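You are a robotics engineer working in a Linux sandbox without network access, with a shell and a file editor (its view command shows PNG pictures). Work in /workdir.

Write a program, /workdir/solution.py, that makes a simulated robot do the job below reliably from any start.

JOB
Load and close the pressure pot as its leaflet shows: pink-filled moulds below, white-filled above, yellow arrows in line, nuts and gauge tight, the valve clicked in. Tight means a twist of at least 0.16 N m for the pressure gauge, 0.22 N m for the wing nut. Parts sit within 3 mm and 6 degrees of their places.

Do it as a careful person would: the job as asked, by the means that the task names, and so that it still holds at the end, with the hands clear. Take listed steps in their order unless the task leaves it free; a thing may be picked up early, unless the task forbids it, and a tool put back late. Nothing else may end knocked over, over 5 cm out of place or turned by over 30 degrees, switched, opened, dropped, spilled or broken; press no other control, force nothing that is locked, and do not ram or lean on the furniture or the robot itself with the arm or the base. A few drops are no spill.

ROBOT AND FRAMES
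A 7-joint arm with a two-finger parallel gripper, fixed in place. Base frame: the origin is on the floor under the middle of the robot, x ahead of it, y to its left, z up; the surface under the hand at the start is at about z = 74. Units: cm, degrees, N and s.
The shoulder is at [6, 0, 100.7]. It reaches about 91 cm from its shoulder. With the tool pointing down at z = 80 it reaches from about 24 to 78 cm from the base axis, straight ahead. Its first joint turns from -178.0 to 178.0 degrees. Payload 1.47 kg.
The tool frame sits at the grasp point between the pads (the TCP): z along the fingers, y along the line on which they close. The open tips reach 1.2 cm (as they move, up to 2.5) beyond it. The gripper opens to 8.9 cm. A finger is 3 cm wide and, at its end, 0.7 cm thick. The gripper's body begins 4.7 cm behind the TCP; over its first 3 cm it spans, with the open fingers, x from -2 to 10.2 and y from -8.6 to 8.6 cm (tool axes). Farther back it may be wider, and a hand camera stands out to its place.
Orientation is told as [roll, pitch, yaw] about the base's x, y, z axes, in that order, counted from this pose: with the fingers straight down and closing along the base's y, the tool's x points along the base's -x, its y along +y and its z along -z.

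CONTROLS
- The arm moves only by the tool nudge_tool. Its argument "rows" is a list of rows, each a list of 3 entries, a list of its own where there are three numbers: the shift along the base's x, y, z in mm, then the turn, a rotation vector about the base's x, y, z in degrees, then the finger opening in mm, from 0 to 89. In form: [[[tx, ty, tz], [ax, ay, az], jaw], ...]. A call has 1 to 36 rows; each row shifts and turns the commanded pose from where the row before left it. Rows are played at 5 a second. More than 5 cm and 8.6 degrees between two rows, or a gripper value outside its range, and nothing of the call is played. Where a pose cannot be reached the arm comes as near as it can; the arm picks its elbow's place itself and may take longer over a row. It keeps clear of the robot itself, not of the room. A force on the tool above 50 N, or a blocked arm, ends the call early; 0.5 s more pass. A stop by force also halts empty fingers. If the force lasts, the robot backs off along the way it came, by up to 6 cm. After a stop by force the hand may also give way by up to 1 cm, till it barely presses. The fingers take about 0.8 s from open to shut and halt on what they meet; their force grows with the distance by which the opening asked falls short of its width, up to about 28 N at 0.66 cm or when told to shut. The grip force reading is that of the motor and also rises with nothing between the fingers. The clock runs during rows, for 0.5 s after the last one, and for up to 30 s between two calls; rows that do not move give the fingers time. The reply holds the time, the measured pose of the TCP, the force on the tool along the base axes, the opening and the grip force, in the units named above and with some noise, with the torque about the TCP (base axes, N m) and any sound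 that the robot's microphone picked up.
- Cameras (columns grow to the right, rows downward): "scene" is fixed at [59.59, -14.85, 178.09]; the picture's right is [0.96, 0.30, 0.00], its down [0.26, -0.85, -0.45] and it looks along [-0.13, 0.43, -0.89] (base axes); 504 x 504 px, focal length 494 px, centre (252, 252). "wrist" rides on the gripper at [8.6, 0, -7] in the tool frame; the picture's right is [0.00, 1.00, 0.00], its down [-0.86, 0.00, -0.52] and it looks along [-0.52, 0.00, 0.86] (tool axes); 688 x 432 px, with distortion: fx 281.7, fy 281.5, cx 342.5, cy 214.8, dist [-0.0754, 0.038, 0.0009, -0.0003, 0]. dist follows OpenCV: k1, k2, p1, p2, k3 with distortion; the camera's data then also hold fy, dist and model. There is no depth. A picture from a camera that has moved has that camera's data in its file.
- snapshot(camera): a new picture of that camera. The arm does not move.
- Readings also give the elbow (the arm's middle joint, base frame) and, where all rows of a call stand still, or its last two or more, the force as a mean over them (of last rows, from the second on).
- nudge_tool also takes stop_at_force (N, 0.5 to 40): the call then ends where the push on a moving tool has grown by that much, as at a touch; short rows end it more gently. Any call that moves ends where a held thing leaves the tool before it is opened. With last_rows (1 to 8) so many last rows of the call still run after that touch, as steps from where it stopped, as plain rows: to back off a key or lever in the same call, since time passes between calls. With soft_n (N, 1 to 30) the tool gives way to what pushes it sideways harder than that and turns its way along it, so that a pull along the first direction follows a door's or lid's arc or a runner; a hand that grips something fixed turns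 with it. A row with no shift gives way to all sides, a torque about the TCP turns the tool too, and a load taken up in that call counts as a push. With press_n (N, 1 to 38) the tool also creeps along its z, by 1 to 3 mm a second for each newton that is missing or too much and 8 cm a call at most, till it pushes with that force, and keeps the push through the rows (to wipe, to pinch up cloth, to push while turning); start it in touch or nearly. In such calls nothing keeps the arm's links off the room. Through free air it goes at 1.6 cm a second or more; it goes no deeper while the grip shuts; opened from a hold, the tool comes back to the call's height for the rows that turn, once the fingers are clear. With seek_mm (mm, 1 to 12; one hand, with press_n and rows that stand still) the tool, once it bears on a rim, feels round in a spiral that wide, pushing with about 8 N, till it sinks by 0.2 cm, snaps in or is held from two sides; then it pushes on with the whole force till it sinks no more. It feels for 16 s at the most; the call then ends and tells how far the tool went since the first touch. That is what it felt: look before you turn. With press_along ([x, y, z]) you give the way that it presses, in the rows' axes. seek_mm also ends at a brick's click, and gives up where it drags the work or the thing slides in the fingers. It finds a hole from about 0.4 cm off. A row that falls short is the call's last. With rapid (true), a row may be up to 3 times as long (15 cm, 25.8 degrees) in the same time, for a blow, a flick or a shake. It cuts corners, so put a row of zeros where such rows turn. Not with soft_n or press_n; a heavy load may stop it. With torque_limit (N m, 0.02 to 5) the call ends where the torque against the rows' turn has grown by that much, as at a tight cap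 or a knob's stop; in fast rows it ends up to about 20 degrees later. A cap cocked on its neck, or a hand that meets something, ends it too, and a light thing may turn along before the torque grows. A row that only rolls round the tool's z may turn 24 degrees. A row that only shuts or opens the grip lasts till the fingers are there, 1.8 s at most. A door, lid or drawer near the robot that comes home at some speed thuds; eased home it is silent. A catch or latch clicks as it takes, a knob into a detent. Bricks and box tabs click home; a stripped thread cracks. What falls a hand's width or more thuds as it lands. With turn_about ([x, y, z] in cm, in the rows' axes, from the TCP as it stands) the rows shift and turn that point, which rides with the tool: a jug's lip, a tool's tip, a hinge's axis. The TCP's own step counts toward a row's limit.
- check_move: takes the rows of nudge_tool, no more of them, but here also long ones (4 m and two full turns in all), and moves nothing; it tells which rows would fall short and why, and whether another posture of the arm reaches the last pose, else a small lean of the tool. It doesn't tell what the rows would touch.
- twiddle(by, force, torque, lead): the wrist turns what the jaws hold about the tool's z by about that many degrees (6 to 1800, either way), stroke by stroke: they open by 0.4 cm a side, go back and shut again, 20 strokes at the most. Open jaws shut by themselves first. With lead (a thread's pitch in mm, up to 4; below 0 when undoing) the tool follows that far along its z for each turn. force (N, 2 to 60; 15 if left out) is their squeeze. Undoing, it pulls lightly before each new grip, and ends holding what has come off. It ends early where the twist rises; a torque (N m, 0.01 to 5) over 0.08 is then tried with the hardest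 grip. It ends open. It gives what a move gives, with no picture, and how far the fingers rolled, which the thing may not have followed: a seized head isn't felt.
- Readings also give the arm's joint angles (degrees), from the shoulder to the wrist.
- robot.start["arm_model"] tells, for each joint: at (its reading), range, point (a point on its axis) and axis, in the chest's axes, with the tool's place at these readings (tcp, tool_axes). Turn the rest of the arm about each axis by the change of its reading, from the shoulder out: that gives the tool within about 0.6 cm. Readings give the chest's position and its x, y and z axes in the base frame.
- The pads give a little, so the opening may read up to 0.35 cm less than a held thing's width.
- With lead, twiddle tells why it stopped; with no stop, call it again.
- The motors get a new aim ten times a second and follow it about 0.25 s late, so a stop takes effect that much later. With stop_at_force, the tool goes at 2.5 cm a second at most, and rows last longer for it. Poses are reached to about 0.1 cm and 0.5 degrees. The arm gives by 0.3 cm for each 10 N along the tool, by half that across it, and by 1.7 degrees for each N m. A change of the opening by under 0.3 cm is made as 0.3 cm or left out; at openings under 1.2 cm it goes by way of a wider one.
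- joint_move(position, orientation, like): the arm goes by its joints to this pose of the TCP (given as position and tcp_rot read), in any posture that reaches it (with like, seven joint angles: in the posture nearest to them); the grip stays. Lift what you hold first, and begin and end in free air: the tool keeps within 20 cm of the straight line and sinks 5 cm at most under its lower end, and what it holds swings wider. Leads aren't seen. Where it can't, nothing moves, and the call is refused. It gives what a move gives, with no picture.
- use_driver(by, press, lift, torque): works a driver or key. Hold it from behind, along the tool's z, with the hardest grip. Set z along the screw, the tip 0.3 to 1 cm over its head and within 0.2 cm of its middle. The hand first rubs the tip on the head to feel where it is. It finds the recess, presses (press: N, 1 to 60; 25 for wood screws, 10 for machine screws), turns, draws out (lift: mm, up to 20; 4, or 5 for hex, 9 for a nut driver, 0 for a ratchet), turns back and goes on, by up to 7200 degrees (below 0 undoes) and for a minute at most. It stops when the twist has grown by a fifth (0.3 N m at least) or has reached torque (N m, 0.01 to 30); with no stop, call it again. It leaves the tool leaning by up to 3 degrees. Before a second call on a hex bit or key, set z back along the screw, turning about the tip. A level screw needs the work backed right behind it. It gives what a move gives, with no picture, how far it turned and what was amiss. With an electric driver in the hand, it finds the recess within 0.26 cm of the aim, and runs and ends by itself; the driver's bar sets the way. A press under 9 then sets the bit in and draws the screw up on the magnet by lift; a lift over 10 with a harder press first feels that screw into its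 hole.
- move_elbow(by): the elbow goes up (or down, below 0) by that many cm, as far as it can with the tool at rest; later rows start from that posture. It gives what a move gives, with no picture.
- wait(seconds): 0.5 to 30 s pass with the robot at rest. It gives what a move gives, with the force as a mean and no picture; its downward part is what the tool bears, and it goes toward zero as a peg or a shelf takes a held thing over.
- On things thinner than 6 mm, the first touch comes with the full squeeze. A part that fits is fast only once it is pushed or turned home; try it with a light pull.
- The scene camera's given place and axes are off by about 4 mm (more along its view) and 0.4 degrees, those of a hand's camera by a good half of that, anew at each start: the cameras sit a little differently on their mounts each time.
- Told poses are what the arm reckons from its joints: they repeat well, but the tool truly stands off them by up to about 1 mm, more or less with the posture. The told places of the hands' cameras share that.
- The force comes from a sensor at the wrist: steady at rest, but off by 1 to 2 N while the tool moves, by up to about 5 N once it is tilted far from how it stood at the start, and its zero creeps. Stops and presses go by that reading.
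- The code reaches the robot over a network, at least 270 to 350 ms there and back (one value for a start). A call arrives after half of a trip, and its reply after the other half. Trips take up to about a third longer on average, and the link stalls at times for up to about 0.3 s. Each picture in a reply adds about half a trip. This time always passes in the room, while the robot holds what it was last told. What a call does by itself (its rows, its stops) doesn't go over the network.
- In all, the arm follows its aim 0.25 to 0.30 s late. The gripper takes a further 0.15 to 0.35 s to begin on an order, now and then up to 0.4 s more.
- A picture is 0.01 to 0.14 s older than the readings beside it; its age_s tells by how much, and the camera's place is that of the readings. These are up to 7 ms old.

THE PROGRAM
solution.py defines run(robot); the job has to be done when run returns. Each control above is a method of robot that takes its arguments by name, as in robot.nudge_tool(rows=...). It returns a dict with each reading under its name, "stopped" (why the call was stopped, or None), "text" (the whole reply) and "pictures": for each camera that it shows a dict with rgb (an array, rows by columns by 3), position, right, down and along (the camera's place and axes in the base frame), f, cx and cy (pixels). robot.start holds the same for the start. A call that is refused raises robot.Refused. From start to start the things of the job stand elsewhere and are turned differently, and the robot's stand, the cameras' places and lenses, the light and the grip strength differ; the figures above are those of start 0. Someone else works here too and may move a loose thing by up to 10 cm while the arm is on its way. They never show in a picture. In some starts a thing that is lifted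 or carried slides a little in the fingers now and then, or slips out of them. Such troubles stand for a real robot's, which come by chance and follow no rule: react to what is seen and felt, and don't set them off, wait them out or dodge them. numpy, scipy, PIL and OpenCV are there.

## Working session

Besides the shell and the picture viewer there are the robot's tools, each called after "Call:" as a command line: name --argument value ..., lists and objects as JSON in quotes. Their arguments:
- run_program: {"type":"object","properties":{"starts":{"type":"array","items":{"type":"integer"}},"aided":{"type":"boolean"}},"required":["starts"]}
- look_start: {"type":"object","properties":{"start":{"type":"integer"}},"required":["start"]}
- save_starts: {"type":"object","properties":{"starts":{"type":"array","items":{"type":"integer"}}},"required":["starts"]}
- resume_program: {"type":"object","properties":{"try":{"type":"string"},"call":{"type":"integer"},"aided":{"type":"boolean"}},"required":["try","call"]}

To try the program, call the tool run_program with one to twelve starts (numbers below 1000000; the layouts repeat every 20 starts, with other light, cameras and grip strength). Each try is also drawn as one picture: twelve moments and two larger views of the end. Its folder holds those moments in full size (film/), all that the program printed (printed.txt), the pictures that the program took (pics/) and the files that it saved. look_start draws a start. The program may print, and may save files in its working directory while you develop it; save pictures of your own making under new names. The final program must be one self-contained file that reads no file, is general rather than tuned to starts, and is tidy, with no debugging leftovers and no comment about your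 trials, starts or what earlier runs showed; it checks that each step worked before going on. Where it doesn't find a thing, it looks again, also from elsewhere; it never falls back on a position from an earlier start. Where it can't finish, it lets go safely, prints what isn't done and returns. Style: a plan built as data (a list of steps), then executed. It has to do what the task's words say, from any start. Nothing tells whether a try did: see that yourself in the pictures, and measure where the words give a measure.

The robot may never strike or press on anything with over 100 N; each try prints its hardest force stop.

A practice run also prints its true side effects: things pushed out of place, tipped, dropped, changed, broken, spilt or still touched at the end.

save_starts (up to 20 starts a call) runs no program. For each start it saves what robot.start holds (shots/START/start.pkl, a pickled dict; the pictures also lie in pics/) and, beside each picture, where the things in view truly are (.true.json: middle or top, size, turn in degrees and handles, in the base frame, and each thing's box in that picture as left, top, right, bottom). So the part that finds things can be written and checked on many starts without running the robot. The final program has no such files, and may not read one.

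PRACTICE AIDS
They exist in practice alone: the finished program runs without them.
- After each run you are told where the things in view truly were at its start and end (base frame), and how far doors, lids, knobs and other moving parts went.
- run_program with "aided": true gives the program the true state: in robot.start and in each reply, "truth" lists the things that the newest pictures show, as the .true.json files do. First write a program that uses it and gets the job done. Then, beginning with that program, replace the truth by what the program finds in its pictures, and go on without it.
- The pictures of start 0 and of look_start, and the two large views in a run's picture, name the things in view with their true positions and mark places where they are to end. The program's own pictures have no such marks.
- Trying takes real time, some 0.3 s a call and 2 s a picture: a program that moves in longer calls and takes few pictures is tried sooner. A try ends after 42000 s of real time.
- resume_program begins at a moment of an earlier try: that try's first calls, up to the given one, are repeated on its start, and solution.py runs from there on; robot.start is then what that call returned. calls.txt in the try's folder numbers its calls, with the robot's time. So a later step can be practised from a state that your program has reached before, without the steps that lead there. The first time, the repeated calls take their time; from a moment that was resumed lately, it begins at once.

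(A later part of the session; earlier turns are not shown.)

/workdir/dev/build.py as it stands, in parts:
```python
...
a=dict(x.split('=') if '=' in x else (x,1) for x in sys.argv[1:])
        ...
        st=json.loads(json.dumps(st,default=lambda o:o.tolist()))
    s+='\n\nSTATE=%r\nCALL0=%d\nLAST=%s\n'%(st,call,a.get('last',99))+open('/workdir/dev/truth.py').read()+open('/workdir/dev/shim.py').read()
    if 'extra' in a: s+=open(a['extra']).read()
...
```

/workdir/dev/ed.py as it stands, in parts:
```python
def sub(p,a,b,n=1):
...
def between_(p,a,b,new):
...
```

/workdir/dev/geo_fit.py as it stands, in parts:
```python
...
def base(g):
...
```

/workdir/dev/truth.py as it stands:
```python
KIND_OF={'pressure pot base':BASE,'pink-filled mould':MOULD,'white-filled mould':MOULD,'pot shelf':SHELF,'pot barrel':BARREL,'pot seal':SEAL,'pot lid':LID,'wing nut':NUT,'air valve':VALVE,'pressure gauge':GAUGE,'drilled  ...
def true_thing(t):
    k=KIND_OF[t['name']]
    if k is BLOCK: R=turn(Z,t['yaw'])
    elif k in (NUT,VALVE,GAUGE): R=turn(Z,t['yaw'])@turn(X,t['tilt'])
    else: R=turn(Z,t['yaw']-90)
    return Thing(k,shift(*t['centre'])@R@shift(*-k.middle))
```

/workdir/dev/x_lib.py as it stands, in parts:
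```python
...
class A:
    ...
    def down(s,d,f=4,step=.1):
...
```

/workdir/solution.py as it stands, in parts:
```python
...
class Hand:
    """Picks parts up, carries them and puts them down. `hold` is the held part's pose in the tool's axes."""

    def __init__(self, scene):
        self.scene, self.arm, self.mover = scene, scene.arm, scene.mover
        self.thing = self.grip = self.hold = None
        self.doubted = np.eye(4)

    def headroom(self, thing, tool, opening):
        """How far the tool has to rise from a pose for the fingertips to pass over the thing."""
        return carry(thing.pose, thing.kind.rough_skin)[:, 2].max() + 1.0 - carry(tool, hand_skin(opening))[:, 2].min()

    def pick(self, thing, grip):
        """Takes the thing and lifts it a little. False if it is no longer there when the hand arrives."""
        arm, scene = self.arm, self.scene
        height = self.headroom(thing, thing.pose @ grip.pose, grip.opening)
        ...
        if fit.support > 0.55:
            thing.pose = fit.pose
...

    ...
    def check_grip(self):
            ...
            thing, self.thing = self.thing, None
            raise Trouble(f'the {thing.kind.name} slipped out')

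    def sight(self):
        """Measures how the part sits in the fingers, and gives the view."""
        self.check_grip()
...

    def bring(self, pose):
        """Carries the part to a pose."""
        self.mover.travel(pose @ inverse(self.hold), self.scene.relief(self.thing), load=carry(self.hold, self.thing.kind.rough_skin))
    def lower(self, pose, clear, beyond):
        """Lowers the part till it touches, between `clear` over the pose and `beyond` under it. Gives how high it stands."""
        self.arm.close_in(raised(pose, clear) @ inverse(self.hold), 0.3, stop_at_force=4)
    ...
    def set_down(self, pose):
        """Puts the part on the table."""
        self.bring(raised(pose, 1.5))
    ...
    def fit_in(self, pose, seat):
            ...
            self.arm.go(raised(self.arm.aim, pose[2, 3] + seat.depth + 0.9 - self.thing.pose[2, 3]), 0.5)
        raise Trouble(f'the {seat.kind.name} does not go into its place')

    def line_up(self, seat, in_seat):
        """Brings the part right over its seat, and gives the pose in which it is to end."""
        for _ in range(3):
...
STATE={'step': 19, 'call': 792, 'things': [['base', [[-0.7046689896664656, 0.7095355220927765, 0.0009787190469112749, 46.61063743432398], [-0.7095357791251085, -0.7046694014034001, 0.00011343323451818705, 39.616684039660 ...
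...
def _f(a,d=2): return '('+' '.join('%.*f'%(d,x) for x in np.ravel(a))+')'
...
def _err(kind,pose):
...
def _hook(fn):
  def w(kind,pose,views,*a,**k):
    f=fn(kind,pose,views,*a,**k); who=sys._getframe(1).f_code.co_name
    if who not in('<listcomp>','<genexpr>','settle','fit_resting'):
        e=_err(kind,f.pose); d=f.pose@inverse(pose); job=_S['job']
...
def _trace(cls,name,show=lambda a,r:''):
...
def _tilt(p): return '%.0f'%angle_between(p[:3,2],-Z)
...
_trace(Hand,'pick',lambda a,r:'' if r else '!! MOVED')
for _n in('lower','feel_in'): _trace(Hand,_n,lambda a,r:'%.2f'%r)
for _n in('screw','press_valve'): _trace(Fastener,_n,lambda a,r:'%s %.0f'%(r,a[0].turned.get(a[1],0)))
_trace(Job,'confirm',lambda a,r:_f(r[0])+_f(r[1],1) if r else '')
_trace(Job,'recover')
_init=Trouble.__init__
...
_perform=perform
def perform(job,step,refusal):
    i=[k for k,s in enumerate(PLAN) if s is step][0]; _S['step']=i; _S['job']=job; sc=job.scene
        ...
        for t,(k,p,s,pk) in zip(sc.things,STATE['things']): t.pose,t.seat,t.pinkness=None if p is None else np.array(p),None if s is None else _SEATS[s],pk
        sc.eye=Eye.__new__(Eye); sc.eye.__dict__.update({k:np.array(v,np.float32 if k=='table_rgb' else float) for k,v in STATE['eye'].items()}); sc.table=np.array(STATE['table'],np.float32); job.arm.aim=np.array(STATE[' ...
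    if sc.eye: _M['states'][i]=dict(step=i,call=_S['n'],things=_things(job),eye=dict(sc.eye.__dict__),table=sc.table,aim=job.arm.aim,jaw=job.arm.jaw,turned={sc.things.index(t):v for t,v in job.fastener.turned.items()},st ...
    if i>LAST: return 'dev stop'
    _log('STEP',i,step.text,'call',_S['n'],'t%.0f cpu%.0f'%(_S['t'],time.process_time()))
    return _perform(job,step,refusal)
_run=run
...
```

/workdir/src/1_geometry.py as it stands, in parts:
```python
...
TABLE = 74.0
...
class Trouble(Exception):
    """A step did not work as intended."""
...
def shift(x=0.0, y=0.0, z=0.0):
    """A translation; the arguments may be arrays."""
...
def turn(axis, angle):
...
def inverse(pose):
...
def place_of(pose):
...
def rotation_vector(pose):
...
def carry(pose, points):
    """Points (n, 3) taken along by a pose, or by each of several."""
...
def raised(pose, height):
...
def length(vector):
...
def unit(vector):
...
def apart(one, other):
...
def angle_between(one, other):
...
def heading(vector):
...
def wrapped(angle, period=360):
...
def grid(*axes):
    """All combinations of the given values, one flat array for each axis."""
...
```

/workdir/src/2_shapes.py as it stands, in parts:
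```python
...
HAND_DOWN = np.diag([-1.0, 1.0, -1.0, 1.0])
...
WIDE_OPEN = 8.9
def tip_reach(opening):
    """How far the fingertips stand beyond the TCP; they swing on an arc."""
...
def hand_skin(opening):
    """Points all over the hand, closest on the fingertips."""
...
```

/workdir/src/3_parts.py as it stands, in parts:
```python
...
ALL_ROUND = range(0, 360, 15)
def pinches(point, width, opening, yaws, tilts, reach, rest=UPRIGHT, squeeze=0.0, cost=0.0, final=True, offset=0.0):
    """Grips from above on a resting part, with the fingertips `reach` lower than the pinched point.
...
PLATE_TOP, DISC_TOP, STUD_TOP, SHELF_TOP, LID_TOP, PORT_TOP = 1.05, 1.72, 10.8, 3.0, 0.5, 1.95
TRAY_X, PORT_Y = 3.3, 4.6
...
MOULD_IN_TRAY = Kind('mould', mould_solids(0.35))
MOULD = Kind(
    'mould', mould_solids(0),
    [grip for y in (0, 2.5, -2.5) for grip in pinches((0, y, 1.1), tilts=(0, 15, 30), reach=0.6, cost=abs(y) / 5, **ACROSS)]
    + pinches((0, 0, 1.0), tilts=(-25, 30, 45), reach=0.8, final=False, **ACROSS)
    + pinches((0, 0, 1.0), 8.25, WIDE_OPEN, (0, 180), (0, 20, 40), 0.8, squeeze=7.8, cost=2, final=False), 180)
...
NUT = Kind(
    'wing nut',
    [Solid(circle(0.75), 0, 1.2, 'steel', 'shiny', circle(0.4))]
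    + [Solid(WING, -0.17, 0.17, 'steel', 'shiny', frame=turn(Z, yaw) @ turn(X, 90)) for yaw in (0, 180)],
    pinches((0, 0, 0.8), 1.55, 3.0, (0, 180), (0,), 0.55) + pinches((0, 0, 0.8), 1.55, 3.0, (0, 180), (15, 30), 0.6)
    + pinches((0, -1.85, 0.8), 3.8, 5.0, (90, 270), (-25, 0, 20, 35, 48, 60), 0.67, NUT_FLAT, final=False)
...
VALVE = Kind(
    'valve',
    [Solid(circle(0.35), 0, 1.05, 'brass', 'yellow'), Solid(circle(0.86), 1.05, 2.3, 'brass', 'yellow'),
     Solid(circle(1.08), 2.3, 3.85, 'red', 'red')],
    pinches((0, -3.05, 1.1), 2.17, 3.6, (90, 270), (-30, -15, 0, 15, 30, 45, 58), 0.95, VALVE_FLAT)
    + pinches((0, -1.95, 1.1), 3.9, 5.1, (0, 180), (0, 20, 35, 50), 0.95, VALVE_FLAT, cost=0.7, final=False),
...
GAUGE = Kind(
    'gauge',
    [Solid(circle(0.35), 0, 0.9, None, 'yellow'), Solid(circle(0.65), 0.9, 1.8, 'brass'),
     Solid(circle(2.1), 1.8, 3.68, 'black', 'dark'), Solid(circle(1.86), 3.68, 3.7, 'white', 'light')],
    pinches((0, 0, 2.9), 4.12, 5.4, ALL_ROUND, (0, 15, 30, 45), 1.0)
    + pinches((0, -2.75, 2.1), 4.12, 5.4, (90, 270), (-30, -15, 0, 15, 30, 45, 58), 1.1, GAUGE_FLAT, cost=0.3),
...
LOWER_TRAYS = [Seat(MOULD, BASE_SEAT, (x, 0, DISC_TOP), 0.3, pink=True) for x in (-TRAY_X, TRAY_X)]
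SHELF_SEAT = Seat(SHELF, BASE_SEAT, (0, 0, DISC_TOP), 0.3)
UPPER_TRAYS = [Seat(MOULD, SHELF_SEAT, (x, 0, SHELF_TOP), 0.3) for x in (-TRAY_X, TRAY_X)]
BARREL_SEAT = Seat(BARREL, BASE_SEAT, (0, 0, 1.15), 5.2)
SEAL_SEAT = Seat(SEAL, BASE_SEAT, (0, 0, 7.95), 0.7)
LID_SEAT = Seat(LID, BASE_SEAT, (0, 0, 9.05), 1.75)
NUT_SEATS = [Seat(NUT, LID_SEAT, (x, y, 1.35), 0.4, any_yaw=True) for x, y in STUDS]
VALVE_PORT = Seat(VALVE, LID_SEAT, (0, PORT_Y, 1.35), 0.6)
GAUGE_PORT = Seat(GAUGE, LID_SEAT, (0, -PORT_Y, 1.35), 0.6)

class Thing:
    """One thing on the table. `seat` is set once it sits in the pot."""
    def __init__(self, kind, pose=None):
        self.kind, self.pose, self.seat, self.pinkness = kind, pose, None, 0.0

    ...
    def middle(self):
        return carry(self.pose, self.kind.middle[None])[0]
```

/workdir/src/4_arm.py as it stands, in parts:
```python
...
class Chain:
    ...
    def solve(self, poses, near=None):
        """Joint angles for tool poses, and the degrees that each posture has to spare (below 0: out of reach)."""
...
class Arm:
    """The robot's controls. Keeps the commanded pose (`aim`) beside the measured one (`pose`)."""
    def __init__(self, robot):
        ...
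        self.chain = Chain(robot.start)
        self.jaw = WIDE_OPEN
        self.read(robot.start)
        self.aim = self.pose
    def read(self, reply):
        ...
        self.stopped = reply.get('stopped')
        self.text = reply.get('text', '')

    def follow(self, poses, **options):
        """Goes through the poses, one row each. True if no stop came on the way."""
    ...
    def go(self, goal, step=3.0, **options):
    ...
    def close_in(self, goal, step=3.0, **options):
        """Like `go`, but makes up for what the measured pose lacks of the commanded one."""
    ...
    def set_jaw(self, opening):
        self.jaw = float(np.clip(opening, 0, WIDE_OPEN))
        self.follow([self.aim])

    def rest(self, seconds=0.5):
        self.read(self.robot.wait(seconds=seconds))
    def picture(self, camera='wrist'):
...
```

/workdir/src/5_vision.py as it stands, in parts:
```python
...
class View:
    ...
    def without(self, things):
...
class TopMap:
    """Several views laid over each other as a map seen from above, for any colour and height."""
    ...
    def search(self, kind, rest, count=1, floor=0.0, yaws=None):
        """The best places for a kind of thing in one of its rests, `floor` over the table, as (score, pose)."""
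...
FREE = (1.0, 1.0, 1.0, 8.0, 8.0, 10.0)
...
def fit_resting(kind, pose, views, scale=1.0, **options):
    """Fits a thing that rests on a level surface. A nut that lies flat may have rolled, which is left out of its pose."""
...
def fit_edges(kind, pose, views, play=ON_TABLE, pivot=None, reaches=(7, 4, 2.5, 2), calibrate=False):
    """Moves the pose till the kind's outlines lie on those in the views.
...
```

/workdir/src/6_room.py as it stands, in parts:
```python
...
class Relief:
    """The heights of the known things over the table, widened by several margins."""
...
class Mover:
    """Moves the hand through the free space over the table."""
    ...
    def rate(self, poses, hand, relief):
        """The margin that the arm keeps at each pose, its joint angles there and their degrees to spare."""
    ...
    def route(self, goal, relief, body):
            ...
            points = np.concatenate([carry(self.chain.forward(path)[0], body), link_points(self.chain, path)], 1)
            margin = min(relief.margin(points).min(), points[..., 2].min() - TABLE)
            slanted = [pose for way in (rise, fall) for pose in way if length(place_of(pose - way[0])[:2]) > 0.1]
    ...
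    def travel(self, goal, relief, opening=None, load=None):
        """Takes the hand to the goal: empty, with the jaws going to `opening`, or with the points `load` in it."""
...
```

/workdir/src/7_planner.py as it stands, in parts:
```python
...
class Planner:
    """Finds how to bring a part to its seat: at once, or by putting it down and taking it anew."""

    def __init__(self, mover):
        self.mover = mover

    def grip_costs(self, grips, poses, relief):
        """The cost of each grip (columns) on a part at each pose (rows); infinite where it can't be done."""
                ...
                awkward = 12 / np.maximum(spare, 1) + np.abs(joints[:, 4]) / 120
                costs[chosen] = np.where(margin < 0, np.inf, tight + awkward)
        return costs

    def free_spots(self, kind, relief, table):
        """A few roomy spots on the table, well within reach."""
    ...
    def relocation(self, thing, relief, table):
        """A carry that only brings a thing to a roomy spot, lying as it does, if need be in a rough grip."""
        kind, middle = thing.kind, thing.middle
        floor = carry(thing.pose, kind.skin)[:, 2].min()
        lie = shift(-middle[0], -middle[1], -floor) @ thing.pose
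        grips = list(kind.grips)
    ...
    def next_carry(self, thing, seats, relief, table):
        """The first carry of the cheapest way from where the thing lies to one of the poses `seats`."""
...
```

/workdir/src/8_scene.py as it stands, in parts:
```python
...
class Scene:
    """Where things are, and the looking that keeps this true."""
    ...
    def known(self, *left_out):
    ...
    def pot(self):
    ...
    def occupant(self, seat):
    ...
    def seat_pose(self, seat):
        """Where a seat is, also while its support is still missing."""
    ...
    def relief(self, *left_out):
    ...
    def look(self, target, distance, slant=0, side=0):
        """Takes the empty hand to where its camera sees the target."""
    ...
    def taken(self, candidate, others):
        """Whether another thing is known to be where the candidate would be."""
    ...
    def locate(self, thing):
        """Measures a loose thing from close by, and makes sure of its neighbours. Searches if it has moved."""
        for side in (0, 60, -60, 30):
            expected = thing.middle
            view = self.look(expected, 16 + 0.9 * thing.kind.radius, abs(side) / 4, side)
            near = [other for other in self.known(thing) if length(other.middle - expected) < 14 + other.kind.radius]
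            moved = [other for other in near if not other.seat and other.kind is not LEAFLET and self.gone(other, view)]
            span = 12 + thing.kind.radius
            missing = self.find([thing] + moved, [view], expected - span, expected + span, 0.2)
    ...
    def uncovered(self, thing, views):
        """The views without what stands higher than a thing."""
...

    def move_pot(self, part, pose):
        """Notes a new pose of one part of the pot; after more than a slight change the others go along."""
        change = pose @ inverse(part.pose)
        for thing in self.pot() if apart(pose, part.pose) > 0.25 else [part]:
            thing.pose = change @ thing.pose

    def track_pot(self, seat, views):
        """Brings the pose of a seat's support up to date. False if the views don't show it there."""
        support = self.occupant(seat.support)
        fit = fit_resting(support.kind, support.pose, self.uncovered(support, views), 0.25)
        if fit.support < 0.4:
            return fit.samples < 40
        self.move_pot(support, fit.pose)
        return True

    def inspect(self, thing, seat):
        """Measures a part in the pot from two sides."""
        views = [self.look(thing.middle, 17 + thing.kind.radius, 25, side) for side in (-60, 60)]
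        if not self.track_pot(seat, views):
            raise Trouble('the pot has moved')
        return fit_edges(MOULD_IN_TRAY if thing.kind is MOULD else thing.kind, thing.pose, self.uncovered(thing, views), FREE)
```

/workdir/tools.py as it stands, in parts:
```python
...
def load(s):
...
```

```bash
cd /workdir; cat dev/ed.py; cat > src/9_hand.py <<'E'
# ---------------------------------------------------------------- handling parts

HELD_FIRMLY = (0.05, 0.02, 0.02, 0.5, 1.5, 0.5)
SLID = (0.3, 0.03, 0.3, 1.0, 8.0, 1.0)


class Hand:
    """Picks parts up, carries them and puts them down. `hold` is the held part's pose in the tool's axes."""

    def __init__(self, scene, planner):
        self.scene, self.planner, self.arm, self.mover = scene, planner, scene.arm, scene.mover
        self.thing = self.grip = self.hold = self.first_hold = self.origin = None
        self.doubted = np.eye(4)

    def headroom(self, thing, tool, opening):
        """How far the tool has to rise from a pose for the fingertips to pass over the thing."""
        return carry(thing.pose, thing.kind.rough_skin)[:, 2].max() + 1.0 - carry(tool, hand_skin(opening))[:, 2].min()

    def pick(self, thing, grip):
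        """Takes the thing and lifts it a little. False if it is no longer there when the hand arrives."""
        arm, scene = self.arm, self.scene
        height = self.headroom(thing, thing.pose @ grip.pose, grip.opening)
        self.mover.travel(raised(thing.pose @ grip.pose, height), scene.relief(), opening=grip.opening)
        fit = fit_resting(thing.kind, thing.pose, scene.uncovered(thing, [scene.view()]), 0.3)
        if fit.support > 0.55:
            thing.pose = fit.pose
        elif fit.samples > 20 and fit.support < 0.35 and apart(self.doubted, thing.pose) > 0.5:
            self.doubted = thing.pose
            return False
        tool = thing.pose @ grip.pose
        if not self.reach_down(tool, height, grip) or not self.close_on(grip):
            self.planner.shunned.append(tool)
            raise Trouble(f'the fingers did not get hold of the {thing.kind.name}')
        self.thing, self.grip, self.origin = thing, grip, thing.pose
        self.hold = self.first_hold = inverse(raised(tool, arm.pose[2, 3] - tool[2, 3])) @ thing.pose
        if not self.lift(2.0, 15):
            raise Trouble(f'the {thing.kind.name} is caught')
        return True

    def reach_down(self, tool, height, grip):
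        """Lowers the open fingers to a grip, feeling for the table if it is close. False if something is in the way."""
        arm = self.arm
        opened, closed = (carry(tool, hand_skin(opening))[:, 2].min() - TABLE for opening in (grip.opening, grip.width or 2.0))
        feel = closed < 0.2
        arm.close_in(raised(tool, height - 0.7))
        arm.close_in(raised(tool, -opened - 0.25 if feel else 0), 0.15 if feel else 0.3, stop_at_force=3 if feel else 6)
        if arm.pose[2, 3] - tool[2, 3] > 0.3:
            return False
        return arm.go(raised(arm.aim, opened - closed + 0.03)) if feel else True

    def close_on(self, grip):
        """Shuts the jaws. True if they then stand as wide as the part should make them."""
        self.arm.set_jaw(grip.squeeze)
        self.arm.rest()
        return max(0.3, grip.width - 0.6) < self.arm.width < (grip.width or WIDE_OPEN) + 0.5

    def check_grip(self):
        thing = self.thing
        thing.pose = self.arm.pose @ self.hold
        if self.arm.lost_hold or self.arm.width < max(0.3, self.grip.width - 0.7):
            thing.pose, self.thing = raised(thing.pose, TABLE - thing.lowest), None
            raise Trouble(f'the {thing.kind.name} slipped out')

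    def lift(self, height, force):
        """Lifts the part straight up. False if it holds back with more than the force."""
        free = self.arm.go(raised(self.arm.aim, height), 0.4, stop_at_force=force)
        self.check_grip()
        return free

    def sight(self):
        """Measures how the part sits in the fingers, and gives the view."""
        self.check_grip()
        view, tool, thing = self.scene.view(), self.arm.pose, self.thing
        pads = tool @ shift(z=tip_reach(self.arm.width) - 0.6)
        firm, slid = (fit_edges(thing.kind, tool @ self.first_hold, [view], play, pads, reaches)
                      for play, reaches in ((HELD_FIRMLY, (5, 3, 2)), (SLID, (14, 9, 5, 3, 2))))
        if slid.support > max(firm.support + 0.15, 0.5):
            self.hold = self.first_hold = inverse(tool) @ slid.pose
        elif firm.support > 0.45:
            self.hold = inverse(tool) @ firm.pose
        thing.pose = tool @ self.hold
        return view

    def bring(self, pose):
        """Carries the part to a pose."""
        self.mover.travel(pose @ inverse(self.hold), self.scene.relief(self.thing), load=carry(self.hold, self.thing.kind.rough_skin))

    def lower(self, pose, clear, beyond):
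        """Lowers the part till it touches, between `clear` over the pose and `beyond` under it. Gives how high it stands."""
        self.arm.close_in(raised(pose, clear) @ inverse(self.hold), 0.3, stop_at_force=4)
        if not self.arm.stopped:
            self.arm.close_in(raised(pose, -beyond) @ inverse(self.hold), 0.15, stop_at_force=4)
        self.check_grip()
        return self.thing.pose[2, 3] - pose[2, 3]

    def let_go(self):
        thing, self.thing = self.thing, None
        self.arm.set_jaw(self.grip.opening)
        self.arm.go(raised(self.arm.aim, max(1.0, self.headroom(thing, self.arm.pose, self.grip.opening))), 1.0)

    def set_down(self, pose):
        """Puts the part on the table."""
        self.bring(raised(pose, 1.5))
        self.lower(pose, 0.7, 0.8)
        self.let_go()

    def put_back(self):
        """Returns the part to where it was taken from, unless it is caught where it is."""
        self.check_grip()
        if self.lift(2.0, 5):
            self.set_down(self.origin)
        else:
            self.let_go()

    def fit_in(self, pose, seat):
        """Puts the part into a seat, lining the two up in the camera's picture. A thread may catch it early."""
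        in_seat = inverse(self.scene.seat_pose(seat)) @ pose
        self.sight()
        self.bring(raised(pose, seat.depth + 0.9))
        for _ in range(3):
            pose = self.line_up(seat, in_seat)
            if (self.lower(pose, seat.depth + 0.3, 0.45) < 0.17 or self.feel_in(pose)
                    or not self.lift(pose[2, 3] + seat.depth + 0.9 - self.thing.pose[2, 3], 6)):
                return self.let_go()
        raise Trouble(f'the {seat.kind.name} does not go into its place')

    def line_up(self, seat, in_seat):
        """Brings the part right over its seat, and gives the pose in which it is to end."""
        for _ in range(3):
            if not self.scene.track_pot(seat.support, [self.sight()]):
                raise Trouble('the pot has moved')
            pose = self.scene.seat_pose(seat) @ in_seat
            hover = raised(pose, seat.depth + 0.9)
            if apart(hover, self.thing.pose) < 0.25:
                break
            self.arm.close_in(hover @ inverse(self.hold), 0.5, stop_at_force=6)
        return pose

    def feel_in(self, pose):
        """Feels round for the way in. True if the part has gone in."""
        searching = self.arm.follow([self.arm.aim] * 5, press_n=8, seek_mm=3, press_along=[0, 0, -1])
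        self.check_grip()
        return self.thing.pose[2, 3] - pose[2, 3] < (0.17 if searching else 0.27)


E
cat > src/a_fasten.py <<'E'
# ---------------------------------------------------------------- fastening

Wrench = namedtuple('Wrench', 'tool_at first last opening squeeze width slack give')
"""A way to turn a part: the tool's pose by angle, the free arc, the jaws' openings,
the angle by which the part always lags, and the angle by which it lags more under load."""

Thread = namedtuple('Thread', 'pitch free most')
"""A thread's pitch, and the degrees that it surely turns freely and at the most."""

THREADS = {NUT: Thread(0.125, 1900, 3600), GAUGE: Thread(0.1, 800, 2200)}
VALVE_PRESSES = pinches((0, 0, 3.85), 0.0, 0.0, ALL_ROUND, (0, 15, 30), 0.0)
BACK_OFF = shift(z=-3.2)


class Fastener:
    """Turns the nuts and the gauge and presses the valve home. Angles count clockwise, the way that tightens."""

    def __init__(self, scene, planner):
        self.scene, self.planner, self.arm, self.mover = scene, planner, scene.arm, scene.mover

    def free_arc(self, tool_at, opening, thing):
        """The first and last angle of the longest arc on which the tool's poses are in reach and clear."""
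        angles = np.arange(0, 360, 10.0)
        margin, joints, _ = self.mover.rate(tool_at(angles), hand_skin(opening), self.scene.relief(thing))
        spare = self.mover.chain.solve(tool_at(angles) @ BACK_OFF)[1]
        order = np.roll(np.arange(36), -joints[:, 6].argmin())
        free = np.r_[False, ((margin >= 0) & (spare > 4) & (np.abs(joints[:, 6]) < 155))[order], False]
        starts, ends = np.flatnonzero(np.diff(free)).reshape(-1, 2).T
        if not len(starts):
            return 0.0, 0.0
        best = (ends - starts).argmax()
        return angles[order[starts[best]]], angles[order[starts[best]]] + 10.0 * (ends - starts - 1)[best]

    def fork(self, nut):
        """The fingers as a loose fork round a nut's wings, leaning as little as the reach allows."""
        centre = place_of(raised(self.scene.seat_pose(nut.seat), 0.6))
        across = unit(np.cross(centre - self.mover.chain.shoulder, Z))
        for lean in range(0, 25, 3):
            def tool_at(angles):
                return shift(*centre) @ turn(across, lean) @ turn(-Z, angles) @ HAND_DOWN @ shift(z=0.8 - tip_reach(2.2))
            first, last = self.free_arc(tool_at, 5.0, nut)
            if last - first >= 220:
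                return Wrench(tool_at, first, (first + last + 220) / 2, 5.0, 2.2, 2.2, 29, 0)
        raise Trouble('a wing nut is out of reach')

    def pliers(self, nut):
        """The fingers shut on a nut's boss. Under load they slip till they bear on the wings."""
        return self.fork(nut)._replace(squeeze=0.0, width=1.65, slack=0, give=21)

    def clamp(self, gauge):
        """The fingers shut on the gauge's head, tilted as little as the reach allows."""
        axis = shift(*place_of(raised(self.scene.seat_pose(gauge.seat), -min(gauge.turned / 3600, 0.3))))
        for tilt in (0, 10, 20, 30):
            grip = pinches((0, 0, 2.9), 4.12, 5.2, (0,), (tilt,), 0.9)[0]

            def tool_at(angles):
                return axis @ turn(-Z, angles) @ grip.pose
            first, last = self.free_arc(tool_at, grip.opening, gauge)
            if last - first >= 140 - 3 * tilt:
                return Wrench(tool_at, first, last, grip.opening, 0.0, grip.width, 0, 0)
        raise Trouble('the gauge is out of reach')

    def sight_nut(self, nut):
        """Measures from above how a nut's wings stand and how far down it is. False if it doesn't show on its stud."""
        view = self.scene.view()
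        if not self.scene.track_pot(LID_SEAT, [view]):
            raise Trouble('the pot has moved')
        starts = [nut.pose @ turn(Z, yaw) @ shift(z=rise) for yaw, rise in zip(*grid(range(0, 180, 20), (0, 0.4)))]
        fit = max((fit_edges(NUT, start, [view], (0.05, 0.05, 0.2, 0, 0, 10), None, (6, 3, 2)) for start in starts),
                  key=lambda fit: fit.support)
        if fit.support > 0.5:
            nut.pose = shift(*place_of(self.scene.seat_pose(nut.seat))[:2], fit.pose[2, 3]) @ turn(Z, heading(fit.pose[:3, 0]))
        return fit.support > 0.5

    def first_angle(self, thing, wrench):
        """Where a stroke begins. On a nut the pads have to stand along the wings."""
        latest = wrench.last - 44
        return latest - (latest + heading(thing.pose[:3, 0])) % 180 if thing.kind is NUT else wrench.first

    def approach(self, thing, wrench):
        """Sets the open fingers round the part, and gives their angle."""
        arm, angle = self.arm, self.first_angle(thing, wrench)
        self.mover.travel(wrench.tool_at(angle) @ BACK_OFF, self.scene.relief(), opening=wrench.opening)
        if thing.kind is NUT and self.sight_nut(thing):
            angle = self.sweep(lambda angles: wrench.tool_at(angles) @ BACK_OFF, angle, self.first_angle(thing, wrench), 21)
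        arm.close_in(wrench.tool_at(angle) @ shift(z=-2.5))
        if not arm.close_in(wrench.tool_at(angle), 0.4, stop_at_force=8):
            raise Trouble(f'the fingers met something beside the {thing.kind.name}')
        return angle

    def twist(self, thing):
        """The torque that the tool meets about a part's axis."""
        return (self.arm.torque + np.cross(place_of(self.arm.pose - thing.pose) / 100, self.arm.force))[2]

    def sweep(self, tool_at, start, end, step, **options):
        """Turns the tool from one angle toward another, and gives the angle that it came to."""
        rolls_only = angle_between(tool_at(0.0)[:3, 2], tool_at(90.0)[:3, 2]) < 0.01
        count = int(abs(end - start) / min(step, 21 if rolls_only else 7)) + 1
        if self.arm.follow(tool_at(np.linspace(start, end, count + 1)[1:]), **options):
            return end
        if 'torque' not in self.arm.stopped and not self.arm.lost_hold:
            raise Trouble(self.arm.stopped)
        angles = np.linspace(start, end, 600)
        return angles[length(rotation_vector(tool_at(angles) @ inverse(self.arm.pose))).argmin()]

    def stroke(self, tool_at, angle, end, step, twist, meter):
        """Turns toward the end angle, creeping once there is resistance. Gives the angle and the twist there."""
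        readings, level, creeps = [0.0, 0.0], 0.0, 0
        while angle < end and level < twist:
            if creeps > 0 or level > 0.08:
                angle, creeps = self.sweep(tool_at, angle, angle + 1.5, 3), creeps - 1
            else:
                angle, creeps = self.sweep(tool_at, angle, end, step, torque_limit=0.12), 18
            readings.append(meter())
            level = max(np.mean(readings[-3:]), readings[-1] - 0.18)
        return angle, level

    def screw(self, thing, wrench, until, twist):
        """Turns a part, stroke by stroke, till it has gone `until` degrees in all. True if it meets the twist first."""
        arm, thread = self.arm, THREADS[thing.kind]
        angle = self.approach(thing, wrench)
        offset = place_of(arm.aim - wrench.tool_at(angle))
        while True:
            start, idle = angle, self.twist(thing)
            sinking = thread.pitch / 360 * (thing.kind is GAUGE and thing.turned < 1100)

            def tool_at(angles):
                return shift(*offset) @ shift(z=-sinking * (angles - start)) @ wrench.tool_at(angles)

            arm.set_jaw(wrench.squeeze)
            if abs(arm.width - wrench.width) > 0.5:
                raise Trouble(f'the fingers did not close properly on the {thing.kind.name}')
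            goal = min(until, thread.free) if thing.turned < thread.free - 5 else until
            end = min(wrench.last, start + wrench.slack + goal - thing.turned)
            angle, level = self.stroke(tool_at, start, end, 21 if goal <= thread.free else 3, twist,
                                       lambda: self.twist(thing) - idle)
            went = max(angle - start - wrench.slack - wrench.give * (level > 0.1), 0)
            thing.turned += went
            thing.pose = thing.pose @ turn(-Z, went) @ shift(z=-thread.pitch * went / 360)
            arm.set_jaw(wrench.opening)
            if level >= twist or thing.turned > until - 5 - wrench.give:
                arm.go(arm.aim @ BACK_OFF, 1.0)
                return level >= twist
            offset = offset - Z * sinking * went
            angle = self.sweep(lambda angles: shift(*offset) @ wrench.tool_at(angles), angle, self.first_angle(thing, wrench), 21)

    def press_valve(self, valve):
        """Presses on the valve's cap with the shut fingertips, harder and harder. True once it has clicked."""
        arm, pose = self.arm, self.scene.seat_pose(valve.seat)
        costs = self.planner.grip_costs(VALVE_PRESSES, raised(pose, -0.5)[None], self.scene.relief(valve))[0]
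        costs += [press.cost for press in VALVE_PRESSES]
        if not np.isfinite(costs.min()):
            raise Trouble('the valve is out of reach')
        tool = pose @ VALVE_PRESSES[costs.argmin()].pose
        self.mover.travel(raised(tool, 1.5), self.scene.relief(), opening=0.0)
        arm.close_in(raised(tool, 0.7))
        arm.close_in(raised(tool, -0.9), 0.15, stop_at_force=4)
        clicked = False
        for force in (15, 26, 38):
            if not clicked:
                arm.follow([arm.aim] * 12, press_n=force, press_along=[0, 0, -1])
                clicked = 'snap' in arm.text or 'click' in arm.text
        arm.go(raised(arm.aim, 2.5), 1.0)
        return clicked


E
cat <<'E' | python3 -
exec(open('/workdir/dev/ed.py').read())
sub('3_parts',"self.kind, self.pose, self.seat, self.pinkness = kind, pose, None, 0.0","self.kind, self.pose, self.seat, self.pinkness, self.turned = kind, pose, None, 0.0, 0.0")
sub('3_parts',"        return carry(self.pose, self.kind.middle[None])[0]\n","        return carry(self.pose, self.kind.middle[None])[0]\n\n    @property\n    def lowest(self):\n        return carry(self.pose, self.kind.skin)[:, 2].min()\n")
sub('3_parts',"(0, 0, 9.05), 1.75)","(0, 0, 9.12), 1.7)")
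sub('3_parts',"(x, y, 1.35), 0.4, any_yaw","(x, y, 1.36), 0.35, any_yaw")
sub('3_parts',"(0, PORT_Y, 1.35)","(0, PORT_Y, 1.33)")
sub('3_parts',"(0, -PORT_Y, 1.35)","(0, -PORT_Y, 1.33)")
sub('4_arm',"        self.text = reply.get('text', '')\n","        self.text = reply.get('text', '')\n        self.lost_hold = 'left the tool' in self.text\n")
sub('6_room',"points[..., 2].min() - TABLE)","(points[..., 2].min() - TABLE) / 5)")
sub('7_planner',"        self.mover = mover\n","        self.mover = mover\n        self.shunned = []\n")
sub('7_planner',"""tight + awkward)
        return costs""","""tight + awkward)
        for failed in self.shunned:
            costs += 2 * ((apart(tools, failed) < 1) & (angle_between(tools[..., :3, 0], failed[:3, 0]) < 10))
        return costs""")
sub('7_planner','''putting it down and taking it anew."""''','''putting it down and taking it anew.

    `shunned` holds the tool's poses at which a grip has failed.
    """''')
sub('7_planner',"""        floor = carry(thing.pose, kind.skin)[:, 2].min()
        lie = shift(-middle[0], -middle[1], -floor) @ thing.pose""","""        lie = shift(-middle[0], -middle[1], -thing.lowest) @ thing.pose""")
between_('8_scene',"    def track_pot(","    def inspect(",'''    def track_pot(self, seat, views):
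        """Brings the pose of the part in a seat up to date. False if the views don't show it there."""
        part = self.occupant(seat)
        fit = fit_resting(part.kind, part.pose, self.uncovered(part, views), 0.25)
        if fit.support < 0.4:
            return fit.samples < 40
        self.move_pot(part, fit.pose)
        return True

    def find_pot(self):
        """Makes sure of where the pot stands, by its lid or else by its base, and searches if it has moved."""
        part = self.occupant(LID_SEAT) or self.base
        for side in (0, 60, -60):
            middle = place_of(part.pose)
            view = self.look(middle, 32, 10, side)
            if side == 0 and self.track_pot(part.seat, [view]):
                return
            top = TopMap([view.without(self.known(*self.pot()))], middle - 24, middle + 24, 0.3)
            pose = top.search(part.kind, 0, floor=middle[2] - TABLE)[0][1]
            self.move_pot(part, fit_resting(part.kind, pose, [view]).pose)
            views = [self.look(place_of(part.pose), 27, 25, side) for side in (-60, 60)]
            if self.track_pot(part.seat, views):
                return
        raise Trouble('could not find the pot')

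''')
sub('8_scene',"if not self.track_pot(seat, views):\n            raise","if not self.track_pot(seat.support, views):\n            raise")
E
sed -n '/def inspect/,$p' src/8_scene.py; grep -n "def track_pot" -B3 -A3 src/8_scene.py | head -20
```

```text
def sub(p,a,b,n=1):
    p='/workdir/src/'+p; s=open(p).read(); assert a in s,(p,a); open(p,'w').write(s.replace(a,b) if n==0 else s.replace(a,b,n))
def between_(p,a,b,new):
    p='/workdir/src/'+p; s=open(p).read(); i=s.index(a); j=s.index(b,i) if b else len(s); open(p,'w').write(s[:i]+new+s[j:])
    def inspect(self, thing, seat):
        """Measures a part in the pot from two sides."""
        views = [self.look(thing.middle, 17 + thing.kind.radius, 25, side) for side in (-60, 60)]
        if not self.track_pot(seat, views):
            raise Trouble('the pot has moved')
        return fit_edges(MOULD_IN_TRAY if thing.kind is MOULD else thing.kind, thing.pose, self.uncovered(thing, views), FREE)


160-        for thing in self.pot() if apart(pose, part.pose) > 0.25 else [part]:
161-            thing.pose = change @ thing.pose
162-
163:    def track_pot(self, seat, views):
164-        """Brings the pose of a seat's support up to date. False if the views don't show it there."""
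165-        support = self.occupant(seat.support)
166-        fit = fit_resting(support.kind, support.pose, self.uncovered(support, views), 0.25)Traceback (most recent call last):
  File "<stdin>", line 2, in <module>
  File "<string>", line 2, in sub
FileNotFoundError: [Errno 2] No such file or directory: '/workdir/src/3_parts'
```

```bash
cd /workdir; sed -i "s|p='/workdir/src/'+p;|p='/workdir/src/'+p.replace('.py','')+'.py';|" dev/ed.py
cat <<'E' | python3 -
exec(open('/workdir/dev/ed.py').read())
sub('3_parts',"self.kind, self.pose, self.seat, self.pinkness = kind, pose, None, 0.0","self.kind, self.pose, self.seat, self.pinkness, self.turned = kind, pose, None, 0.0, 0.0")
sub('3_parts',"        return carry(self.pose, self.kind.middle[None])[0]\n","        return carry(self.pose, self.kind.middle[None])[0]\n\n    @property\n    def lowest(self):\n        return carry(self.pose, self.kind.skin)[:, 2].min()\n\n    @property\n    def pink(self):\n        return self.pinkness > 0.25\n")
sub('3_parts',"(0, 0, 9.05), 1.75)","(0, 0, 9.12), 1.7)")
sub('3_parts',"(x, y, 1.35), 0.4, any_yaw","(x, y, 1.36), 0.35, any_yaw")
sub('3_parts',"(0, PORT_Y, 1.35)","(0, PORT_Y, 1.33)")
sub('3_parts',"(0, -PORT_Y, 1.35)","(0, -PORT_Y, 1.33)")
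sub('4_arm',"        self.text = reply.get('text', '')\n","        self.text = reply.get('text', '')\n        self.lost_hold = self.lost_hold or 'left the tool' in self.text\n")
sub('4_arm',"        self.jaw = WIDE_OPEN\n","        self.jaw, self.lost_hold = WIDE_OPEN, False\n")
sub('4_arm',"        self.follow([self.aim])\n","        self.follow([self.aim])\n        self.lost_hold = False\n")
sub('a_fasten',"if 'torque' not in self.arm.stopped and not self.arm.lost_hold:","if 'torque' not in self.arm.stopped and 'left the tool' not in self.arm.stopped:")
sub('6_room',"points[..., 2].min() - TABLE)","(points[..., 2].min() - TABLE) / 5)")
sub('7_planner',"        self.mover = mover\n","        self.mover = mover\n        self.shunned = []\n")
sub('7_planner',"""tight + awkward)
        return costs""","""tight + awkward)
        for failed in self.shunned:
            costs += 2 * ((apart(tools, failed) < 1) & (angle_between(tools[..., :3, 0], failed[:3, 0]) < 10))
        return costs""")
sub('7_planner','''putting it down and taking it anew."""''','''putting it down and taking it anew.

    `shunned` holds the tool's poses at which a grip has failed.
    """''')
sub('7_planner',"""        floor = carry(thing.pose, kind.skin)[:, 2].min()
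        lie = shift(-middle[0], -middle[1], -floor) @ thing.pose""","""        lie = shift(-middle[0], -middle[1], -thing.lowest) @ thing.pose""")
between_('8_scene',"    def move_pot(",None,'''    def move_pot(self, part, pose):
        """Notes a new pose of one part of the pot; after more than a slight change the others go along."""
        change, skin = pose @ inverse(part.pose), carry(part.pose, part.kind.rough_skin)
        for thing in self.pot() if length(carry(change, skin) - skin).max() > 0.3 else [part]:
            thing.pose = change @ thing.pose

    def track_pot(self, seat, views):
        """Brings the pose of the part in a seat up to date. False if the views don't show it there."""
        part = self.occupant(seat)
        fit = fit_resting(part.kind, part.pose, self.uncovered(part, views), 0.25)
        if fit.support < 0.4:
            return fit.samples < 40
        self.move_pot(part, fit.pose)
        return True

    def find_pot(self):
        """Makes sure of where the pot stands, by its lid or else by its base, and searches if it has moved."""
        part = self.occupant(LID_SEAT) or self.base
        for _ in range(3):
            views = [self.look(place_of(part.pose), 30, 20, side) for side in (-60, 60)]
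            if self.track_pot(part.seat, views):
                return
            middle, views = place_of(part.pose), [view.without(self.known(*self.pot())) for view in views]
            pose = TopMap(views, middle - 24, middle + 24, 0.3).search(part.kind, 0, floor=middle[2] - TABLE)[0][1]
            self.move_pot(part, fit_resting(part.kind, pose, views).pose)
        raise Trouble('could not find the pot')

    def inspect(self, thing, support=None):
        """Measures a part on the pot from two sides, and with it the part in the seat `support`."""
        views = [self.look(thing.middle, 17 + thing.kind.radius, 25, side) for side in (-60, 60)]
        if support and not self.track_pot(support, views):
            raise Trouble('the pot has moved')
        return fit_edges(MOULD_IN_TRAY if thing.kind is MOULD else thing.kind, thing.pose, self.uncovered(thing, views), FREE)


''')
sub('8_scene','''Searches if it has moved."""
        for side''','''Searches if it has moved."""
        if thing.lowest > TABLE + PLATE_TOP:
            fit = self.inspect(thing)
            if fit.support > 0.55:
                thing.pose = fit.pose
                return
        for side''')
between_('9_hand',"    def put_back(","    def fit_in(",'''    def put_back(self):
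        """Returns a held part to where it was taken from. Failing that, it is let go where it has a support."""
        if not self.thing:
            return
        self.check_grip()
        try:
            if self.lift(2.0, 5):
                return self.set_down(self.origin)
        except Trouble:
            if not self.thing:
                raise
            self.lower(raised(self.thing.pose, TABLE - self.thing.lowest), 0.3, 0.8)
        self.let_go()

    def get_clear(self):
        """Frees the empty hand from whatever it touches."""
        if not self.thing:
            if self.arm.width > self.arm.jaw + 0.3:
                self.arm.set_jaw(self.arm.width + 1)
            self.arm.go(raised(self.arm.aim, 3.0), 1.0)

''')
sub('9_hand',"max(0.3, self.grip.width - 0.7):","max(self.grip.squeeze + 0.12, self.grip.width - 0.7, 0.3):")
E
cat > src/b_job.py <<'E'
# ---------------------------------------------------------------- the job

class Job:
    """The actions that the plan's steps name. Each raises Trouble unless it has seen or felt that it worked."""

    def __init__(self, robot):
        self.arm = Arm(robot)
        self.mover = Mover(self.arm)
        self.scene = Scene(self.arm, self.mover)
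        self.planner = Planner(self.mover)
        self.hand = Hand(self.scene, self.planner)
        self.fastener = Fastener(self.scene, self.planner)

    def survey(self):
        self.scene.survey()

    def calibrate(self):
        self.scene.calibrate()

    def choose(self, seat):
        """The nearest loose part that goes into a seat."""
        loose = self.scene.loose(seat.kind)
        for thing in loose:
            if not any(other.pink == seat.pink for other in loose):
                self.scene.locate(thing)
        fitting = [thing for thing in loose if thing.pink == seat.pink]
        if not fitting:
            raise Trouble('no mould with the right filling is to be seen')
        return min(fitting, key=lambda thing: apart(thing.pose, self.scene.seat_pose(seat)))

    def install(self, seat):
        """Brings a part to its seat, by way of the table where it needs a new grip."""
        scene, hand, thing = self.scene, self.hand, self.choose(seat)
        for _ in range(10):
            scene.locate(thing)
            if thing.pink != seat.pink:
                thing = self.choose(seat)
                continue
            seats = scene.seat_pose(seat) @ turn(Z, np.arange(0, 360, seat.period or 15))
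            move = self.planner.next_carry(thing, seats, scene.relief(thing), scene.table)
            if not hand.pick(thing, move.grip):
                continue
            if move.final:
                hand.fit_in(move.goal, seat)
                return self.confirm(thing, seat)
            hand.set_down(move.goal)
        raise Trouble(f'the {seat.kind.name} does not come to lie so that it can be fitted')

    def confirm(self, thing, seat):
        """Makes sure that a part sits in its seat, and gives the part."""
        fit = self.scene.inspect(thing, seat.support)
        place = self.scene.seat_pose(seat)
        yaw = heading((inverse(place) @ fit.pose)[:3, 0])
        twisted = wrapped(yaw, seat.period) if seat.period else 0
        seated = Thing(thing.kind, place @ turn(Z, yaw - twisted))
        thing.pose = fit.pose
        off = thing.middle - seated.middle
        if (fit.support < 0.4 or length(off[:2]) > 0.3 or off[2] > 0.22 or abs(twisted) > 5
                or angle_between(fit.pose[:3, 2], Z) > (3 if thing.kind.radius > 5 else 9)):
            raise Trouble(f'the {thing.kind.name} does not sit in its place')
        thing.pose, thing.seat = seated.pose, seat
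        return thing

    def make_room(self, seats):
        """Moves small parts away that would be hard to get at once these seats are taken."""
        scene = self.scene
        coming = [Thing(seat.kind, scene.seat_pose(seat)) for seat in seats]

        def hemmed_in(thing):
            now, later = (self.planner.grip_costs(thing.kind.grips, thing.pose[None], Relief(scene.known(thing) + more))[0]
                          for more in ([], coming))
            return later.min() > 2.5 and np.isfinite(later).sum() < np.isfinite(now).sum()

        for thing in 2 * (scene.loose(NUT) + scene.loose(VALVE) + scene.loose(GAUGE)):
            if hemmed_in(thing):
                scene.locate(thing)
                move = self.planner.relocation(thing, scene.relief(thing), scene.table)
                if self.hand.pick(thing, move.grip):
                    self.hand.set_down(move.goal)

    def run_down(self, seat):
        """Spins a nut down its stud till it is nearly on the lid."""
        nut, thread = self.scene.occupant(seat) or self.install(seat), THREADS[NUT]
        self.fastener.screw(nut, self.fastener.fork(nut), thread.free, 0.1)
        if not self.fastener.sight_nut(nut) and self.scene.inspect(nut).support < 0.4:
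            nut.seat, nut.turned = None, 0.0
            raise Trouble('the wing nut has come off its stud')
        turns = (self.scene.seat_pose(seat)[2, 3] - nut.pose[2, 3]) / thread.pitch
        if 360 * turns < thread.free / 2:
            nut.turned = 360 * max(turns, 0)
            raise Trouble('the wing nut does not run down its stud')

    def tighten(self, seats, twist):
        """Turns the nuts crosswise, half a turn at a time, till each has met the twist."""
        nuts, fastener = [self.scene.occupant(seat) for seat in seats], self.fastener
        while nuts:
            if max(nut.turned for nut in nuts) > THREADS[NUT].most:
                raise Trouble('a wing nut turns without getting tight')
            nuts = [nut for nut in nuts if not fastener.screw(nut, fastener.pliers(nut), nut.turned + 180, twist)]

    def click_valve(self):
        if not self.fastener.press_valve(self.scene.occupant(VALVE_PORT)):
            raise Trouble('the valve did not click')

    def tighten_gauge(self, twist):
        gauge = self.scene.occupant(GAUGE_PORT)
        if not self.fastener.screw(gauge, self.fastener.clamp(gauge), THREADS[GAUGE].most, twist):
            raise Trouble('the gauge turns without getting tight')

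    def withdraw(self):
        self.scene.look(place_of(self.scene.base.pose) + 12 * Z, 32, 30)

    def recovery(self):
        """What is done after trouble, before the step is tried anew."""
        return [self.hand.put_back, self.hand.get_clear] + [self.scene.find_pot] * (self.scene.table is not None)


Step = namedtuple('Step', 'text action arguments', defaults=[()])

PLAN = [
    Step('find the parts', Job.survey),
    Step('measure the base', Job.calibrate),
    *[Step('put a pink-filled mould on the base', Job.install, [seat]) for seat in LOWER_TRAYS],
    Step('stand the shelf over them', Job.install, [SHELF_SEAT]),
    *[Step('put a white-filled mould on the shelf', Job.install, [seat]) for seat in UPPER_TRAYS],
    Step('make room round the pot', Job.make_room, [[BARREL_SEAT, LID_SEAT, *NUT_SEATS]]),
    Step('put the barrel on', Job.install, [BARREL_SEAT]),
    Step('put the seal on the barrel', Job.install, [SEAL_SEAT]),
    Step('put the lid on with the arrows in line', Job.install, [LID_SEAT]),
    *[step for seat in NUT_SEATS for step in (Step('put a wing nut on its stud', Job.install, [seat]),
                                              Step('run the wing nut down', Job.run_down, [seat]))],
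    Step('snug the wing nuts up crosswise', Job.tighten, [NUT_SEATS, 0.15]),
    Step('tighten the wing nuts crosswise', Job.tighten, [NUT_SEATS, 0.33]),
    Step('go over the wing nuts once more', Job.tighten, [NUT_SEATS, 0.33]),
    Step('put the valve in its port', Job.install, [VALVE_PORT]),
    Step('press the valve till it clicks', Job.click_valve),
    Step('put the gauge in its port', Job.install, [GAUGE_PORT]),
    Step('screw the gauge tight', Job.tighten_gauge, [0.25]),
    Step('take the hand away', Job.withdraw),
]
ATTEMPTS = 5


def attempt(robot, action, *arguments):
    """Runs an action. Gives what went wrong, if anything did."""
    try:
        action(*arguments)
    except (Trouble, robot.Refused) as trouble:
        return str(trouble)


def perform(robot, job, step):
    """Does one step, anew after trouble. Gives the last trouble if it could not be done."""
    for _ in range(ATTEMPTS):
        trouble = attempt(robot, step.action, job, *step.arguments)
        if trouble is None:
            return None
        for action in job.recovery():
            attempt(robot, action)
    return trouble


def run(robot):
    job = Job(robot)
    for number, step in enumerate(PLAN):
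        trouble = perform(robot, job, step)
        if trouble:
            print(f'Stopped: {trouble}. Not done:', '; '.join(left.text for left in PLAN[number:]))
            return
    print('The pressure pot is loaded and closed.')
E
cat <<'E' | python3 -
p='/workdir/dev/shim.py'; s=open(p).read()
s=s.replace("for _n in('lower','feel_in'): _trace(Hand,_n,lambda a,r:'%.2f'%r)","_trace(Hand,'lower',lambda a,r:'%.2f'%r); _trace(Hand,'feel_in',lambda a,r:'%s %.2f'%(r,a[0].thing.pose[2,3]-a[1][2,3]))")
s=s.replace("for _n in('screw','press_valve'): _trace(Fastener,_n,lambda a,r:'%s %.0f'%(r,a[0].turned.get(a[1],0)))","""for _n in('screw','press_valve'): _trace(Fastener,_n,lambda a,r:'%s %.0f'%(r,a[1].turned))
_trace(Fastener,'stroke',lambda a,r:'%.0f° T%.2f'%(r[0]-a[2],r[1]))
def _tn(t):
    c=[x for x in _S['truth'] if KIND_OF.get(x['name']) and KIND_OF[x['name']].name==t.kind.name]
    if not c: return ''
    x=min(c,key=lambda x:length(np.array(x['centre'])-t.middle)); return ' true z%.1f yaw%.0f'%(x['centre'][2],x['yaw'])
_trace(Fastener,'sight_nut',lambda a,r:'%s z%.2f yaw%.0f err'%(r,a[1].middle[2],heading(a[1].pose[:3,0]))+_f(_err(NUT,a[1].pose) if _err(NUT,a[1].pose) is not None else [])+_tn(a[1]))
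_trace(Fastener,'fork',lambda a,r:'lean %s arc %.0f..%.0f'%(_tilt(r.tool_at(0.)),r.first,r.last)); _trace(Fastener,'clamp',lambda a,r:'tilt %s arc %.0f..%.0f'%(_tilt(r.tool_at(0.)),r.first,r.last))
_trace(Scene,'inspect',lambda a,r:'s%.2f tilt%.1f'%(r.support,angle_between(r.pose[:3,2],Z))); _trace(Scene,'find_pot')""")
s=s.replace("_trace(Job,'confirm',lambda a,r:_f(r[0])+_f(r[1],1) if r else '')\n_trace(Job,'recover')","_trace(Job,'confirm',lambda a,r:'off'+_f(Thing(r.kind,_M['fits'][-1]['fit'][0]).middle-r.middle))\n_trace(Hand,'put_back')")
s=s.replace("def perform(job,step,refusal):","def perform(robot,job,step):").replace("return _perform(job,step,refusal)","return _perform(robot,job,step)")
s=s.replace("job.fastener.turned={sc.things[int(k)]:v for k,v in STATE['turned'].items()}","[setattr(sc.things[int(k)],'turned',v) for k,v in STATE['turned'].items()]")
s=s.replace("turned={sc.things.index(t):v for t,v in job.fastener.turned.items()}","turned={k:t.turned for k,t in enumerate(sc.things)}")
s=s.replace("if who not in('<listcomp>','<genexpr>','settle','fit_resting'):","if who=='<genexpr>' and sys._getframe(2).f_code.co_name=='sight': who='sight'\n    if who not in('<listcomp>','<genexpr>','settle','fit_resting'):")
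open(p,'w').write(s)
E
sed -i 's/locate\\|next_carry\\|lower/locate\\|next_carry\\|stroke\\|fork\\|clamp\\|sight_nut\\|inspect\\|confirm\\|lower/' dev/lg
grep -h "= locate" runs/017_start*/log.txt | grep -o "pink[0-9.]*" | sort | uniq -c | tr '\n' ' '; grep -h "j34 \|j35 " runs/017_start*/log.txt | grep -o "w[0-9.]*" | sort | uniq -c | tr '\n' ' '; python3 dev/build.py from=017_start9:19
```

```text
     56 pink0.00       2 pink0.01       1 pink0.05      10 pink1.00      35 w       1 w3.41       6 w3.77      12 w3.80      62 w3.84      18 w3.85 resume 017_start9 call 792
```

Call:
resume_program --try "017_start9" --call 792 --aided true

```text
start 9: the program ran to its end; ended at 2642 s after 598 calls; force stops 0; side effects: none; picture: runs/019_start9/film.png
truly, at the start (base frame, cm): pressure pot base middle [46.3, 39.2, 79.4], turned -45.0 degrees; pot shelf middle [21.1, 44.1, 76.9], turned -45.0 degrees; pink-filled mould middle [27.8, 28.2, 74.8], turned 145.0 degrees; pink-filled mould middle [40.7, 25.2, 74.8], turned -49.0 degrees; white-filled mould middle [33.2, 19.8, 74.8], turned 47.0 degrees; white-filled mould middle [33.6, 32.4, 74.8], turned -42.0 degrees; pot barrel middle [34.7, 55.2, 77.7], turned 50.0 degrees; pot seal middle [5.8, 65.4, 74.5], turned -26.0 degrees; pot lid middle [50.5, 11.1, 75.4], turned -45.0 degrees; pressure gauge middle [66.0, 32.0, 75.8], turned 135.0 degrees; air valve middle [49.9, 52.3, 75.1], turned 171.0 degrees; wing nut middle [68.7, 16.3, 74.8], turned -24.0 degrees; wing nut middle [78.5, 12.9, 74.8], turned -77.0 degrees; wing nut middle [62.7, -3.7, 74.8], turned 61.0 degrees; wing nut middle [84.7, 30.3, 74.8], turned -8.0 degrees
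truly, at the end (base frame, cm): pressure pot base middle [46.2, 39.2, 79.4], turned -45.0 degrees; pot shelf middle [46.7, 39.6, 78.7], turned -45.0 degrees; pink-filled mould middle [44.3, 37.3, 76.6], turned 135.0 degrees; pot barrel middle [46.8, 39.7, 78.9], turned -9.0 degrees; pot seal middle [46.7, 39.7, 82.5], turned -160.0 degrees; pot lid middle [46.7, 39.6, 84.5], turned -45.0 degrees; pressure gauge middle [66.0, 32.0, 75.8], turned 135.0 degrees; air valve middle [46.9, 33.7, 84.8], turned -112.0 degrees; wing nut middle [48.1, 30.0, 84.8], turned -87.0 degrees; wing nut middle [56.3, 38.2, 84.8], turned 79.0 degrees; wing nut middle [37.0, 41.0, 84.8], turned -73.0 degrees; wing nut middle [45.2, 49.2, 84.8], turned 99.0 degrees; pressure pot leaflet middle [68.8, 53.3, 87.3], turned -44.0 degrees; drilled block middle [61.2, 25.8, 74.9], turned -45.0 degrees
Stopped: could not find the valve. Not done: put the valve in its port ['22:the pot has moved', '22:the valve does not sit in its place', '22:could not find the valve', '22:could not find the valve', '22:could not find the valve']
```

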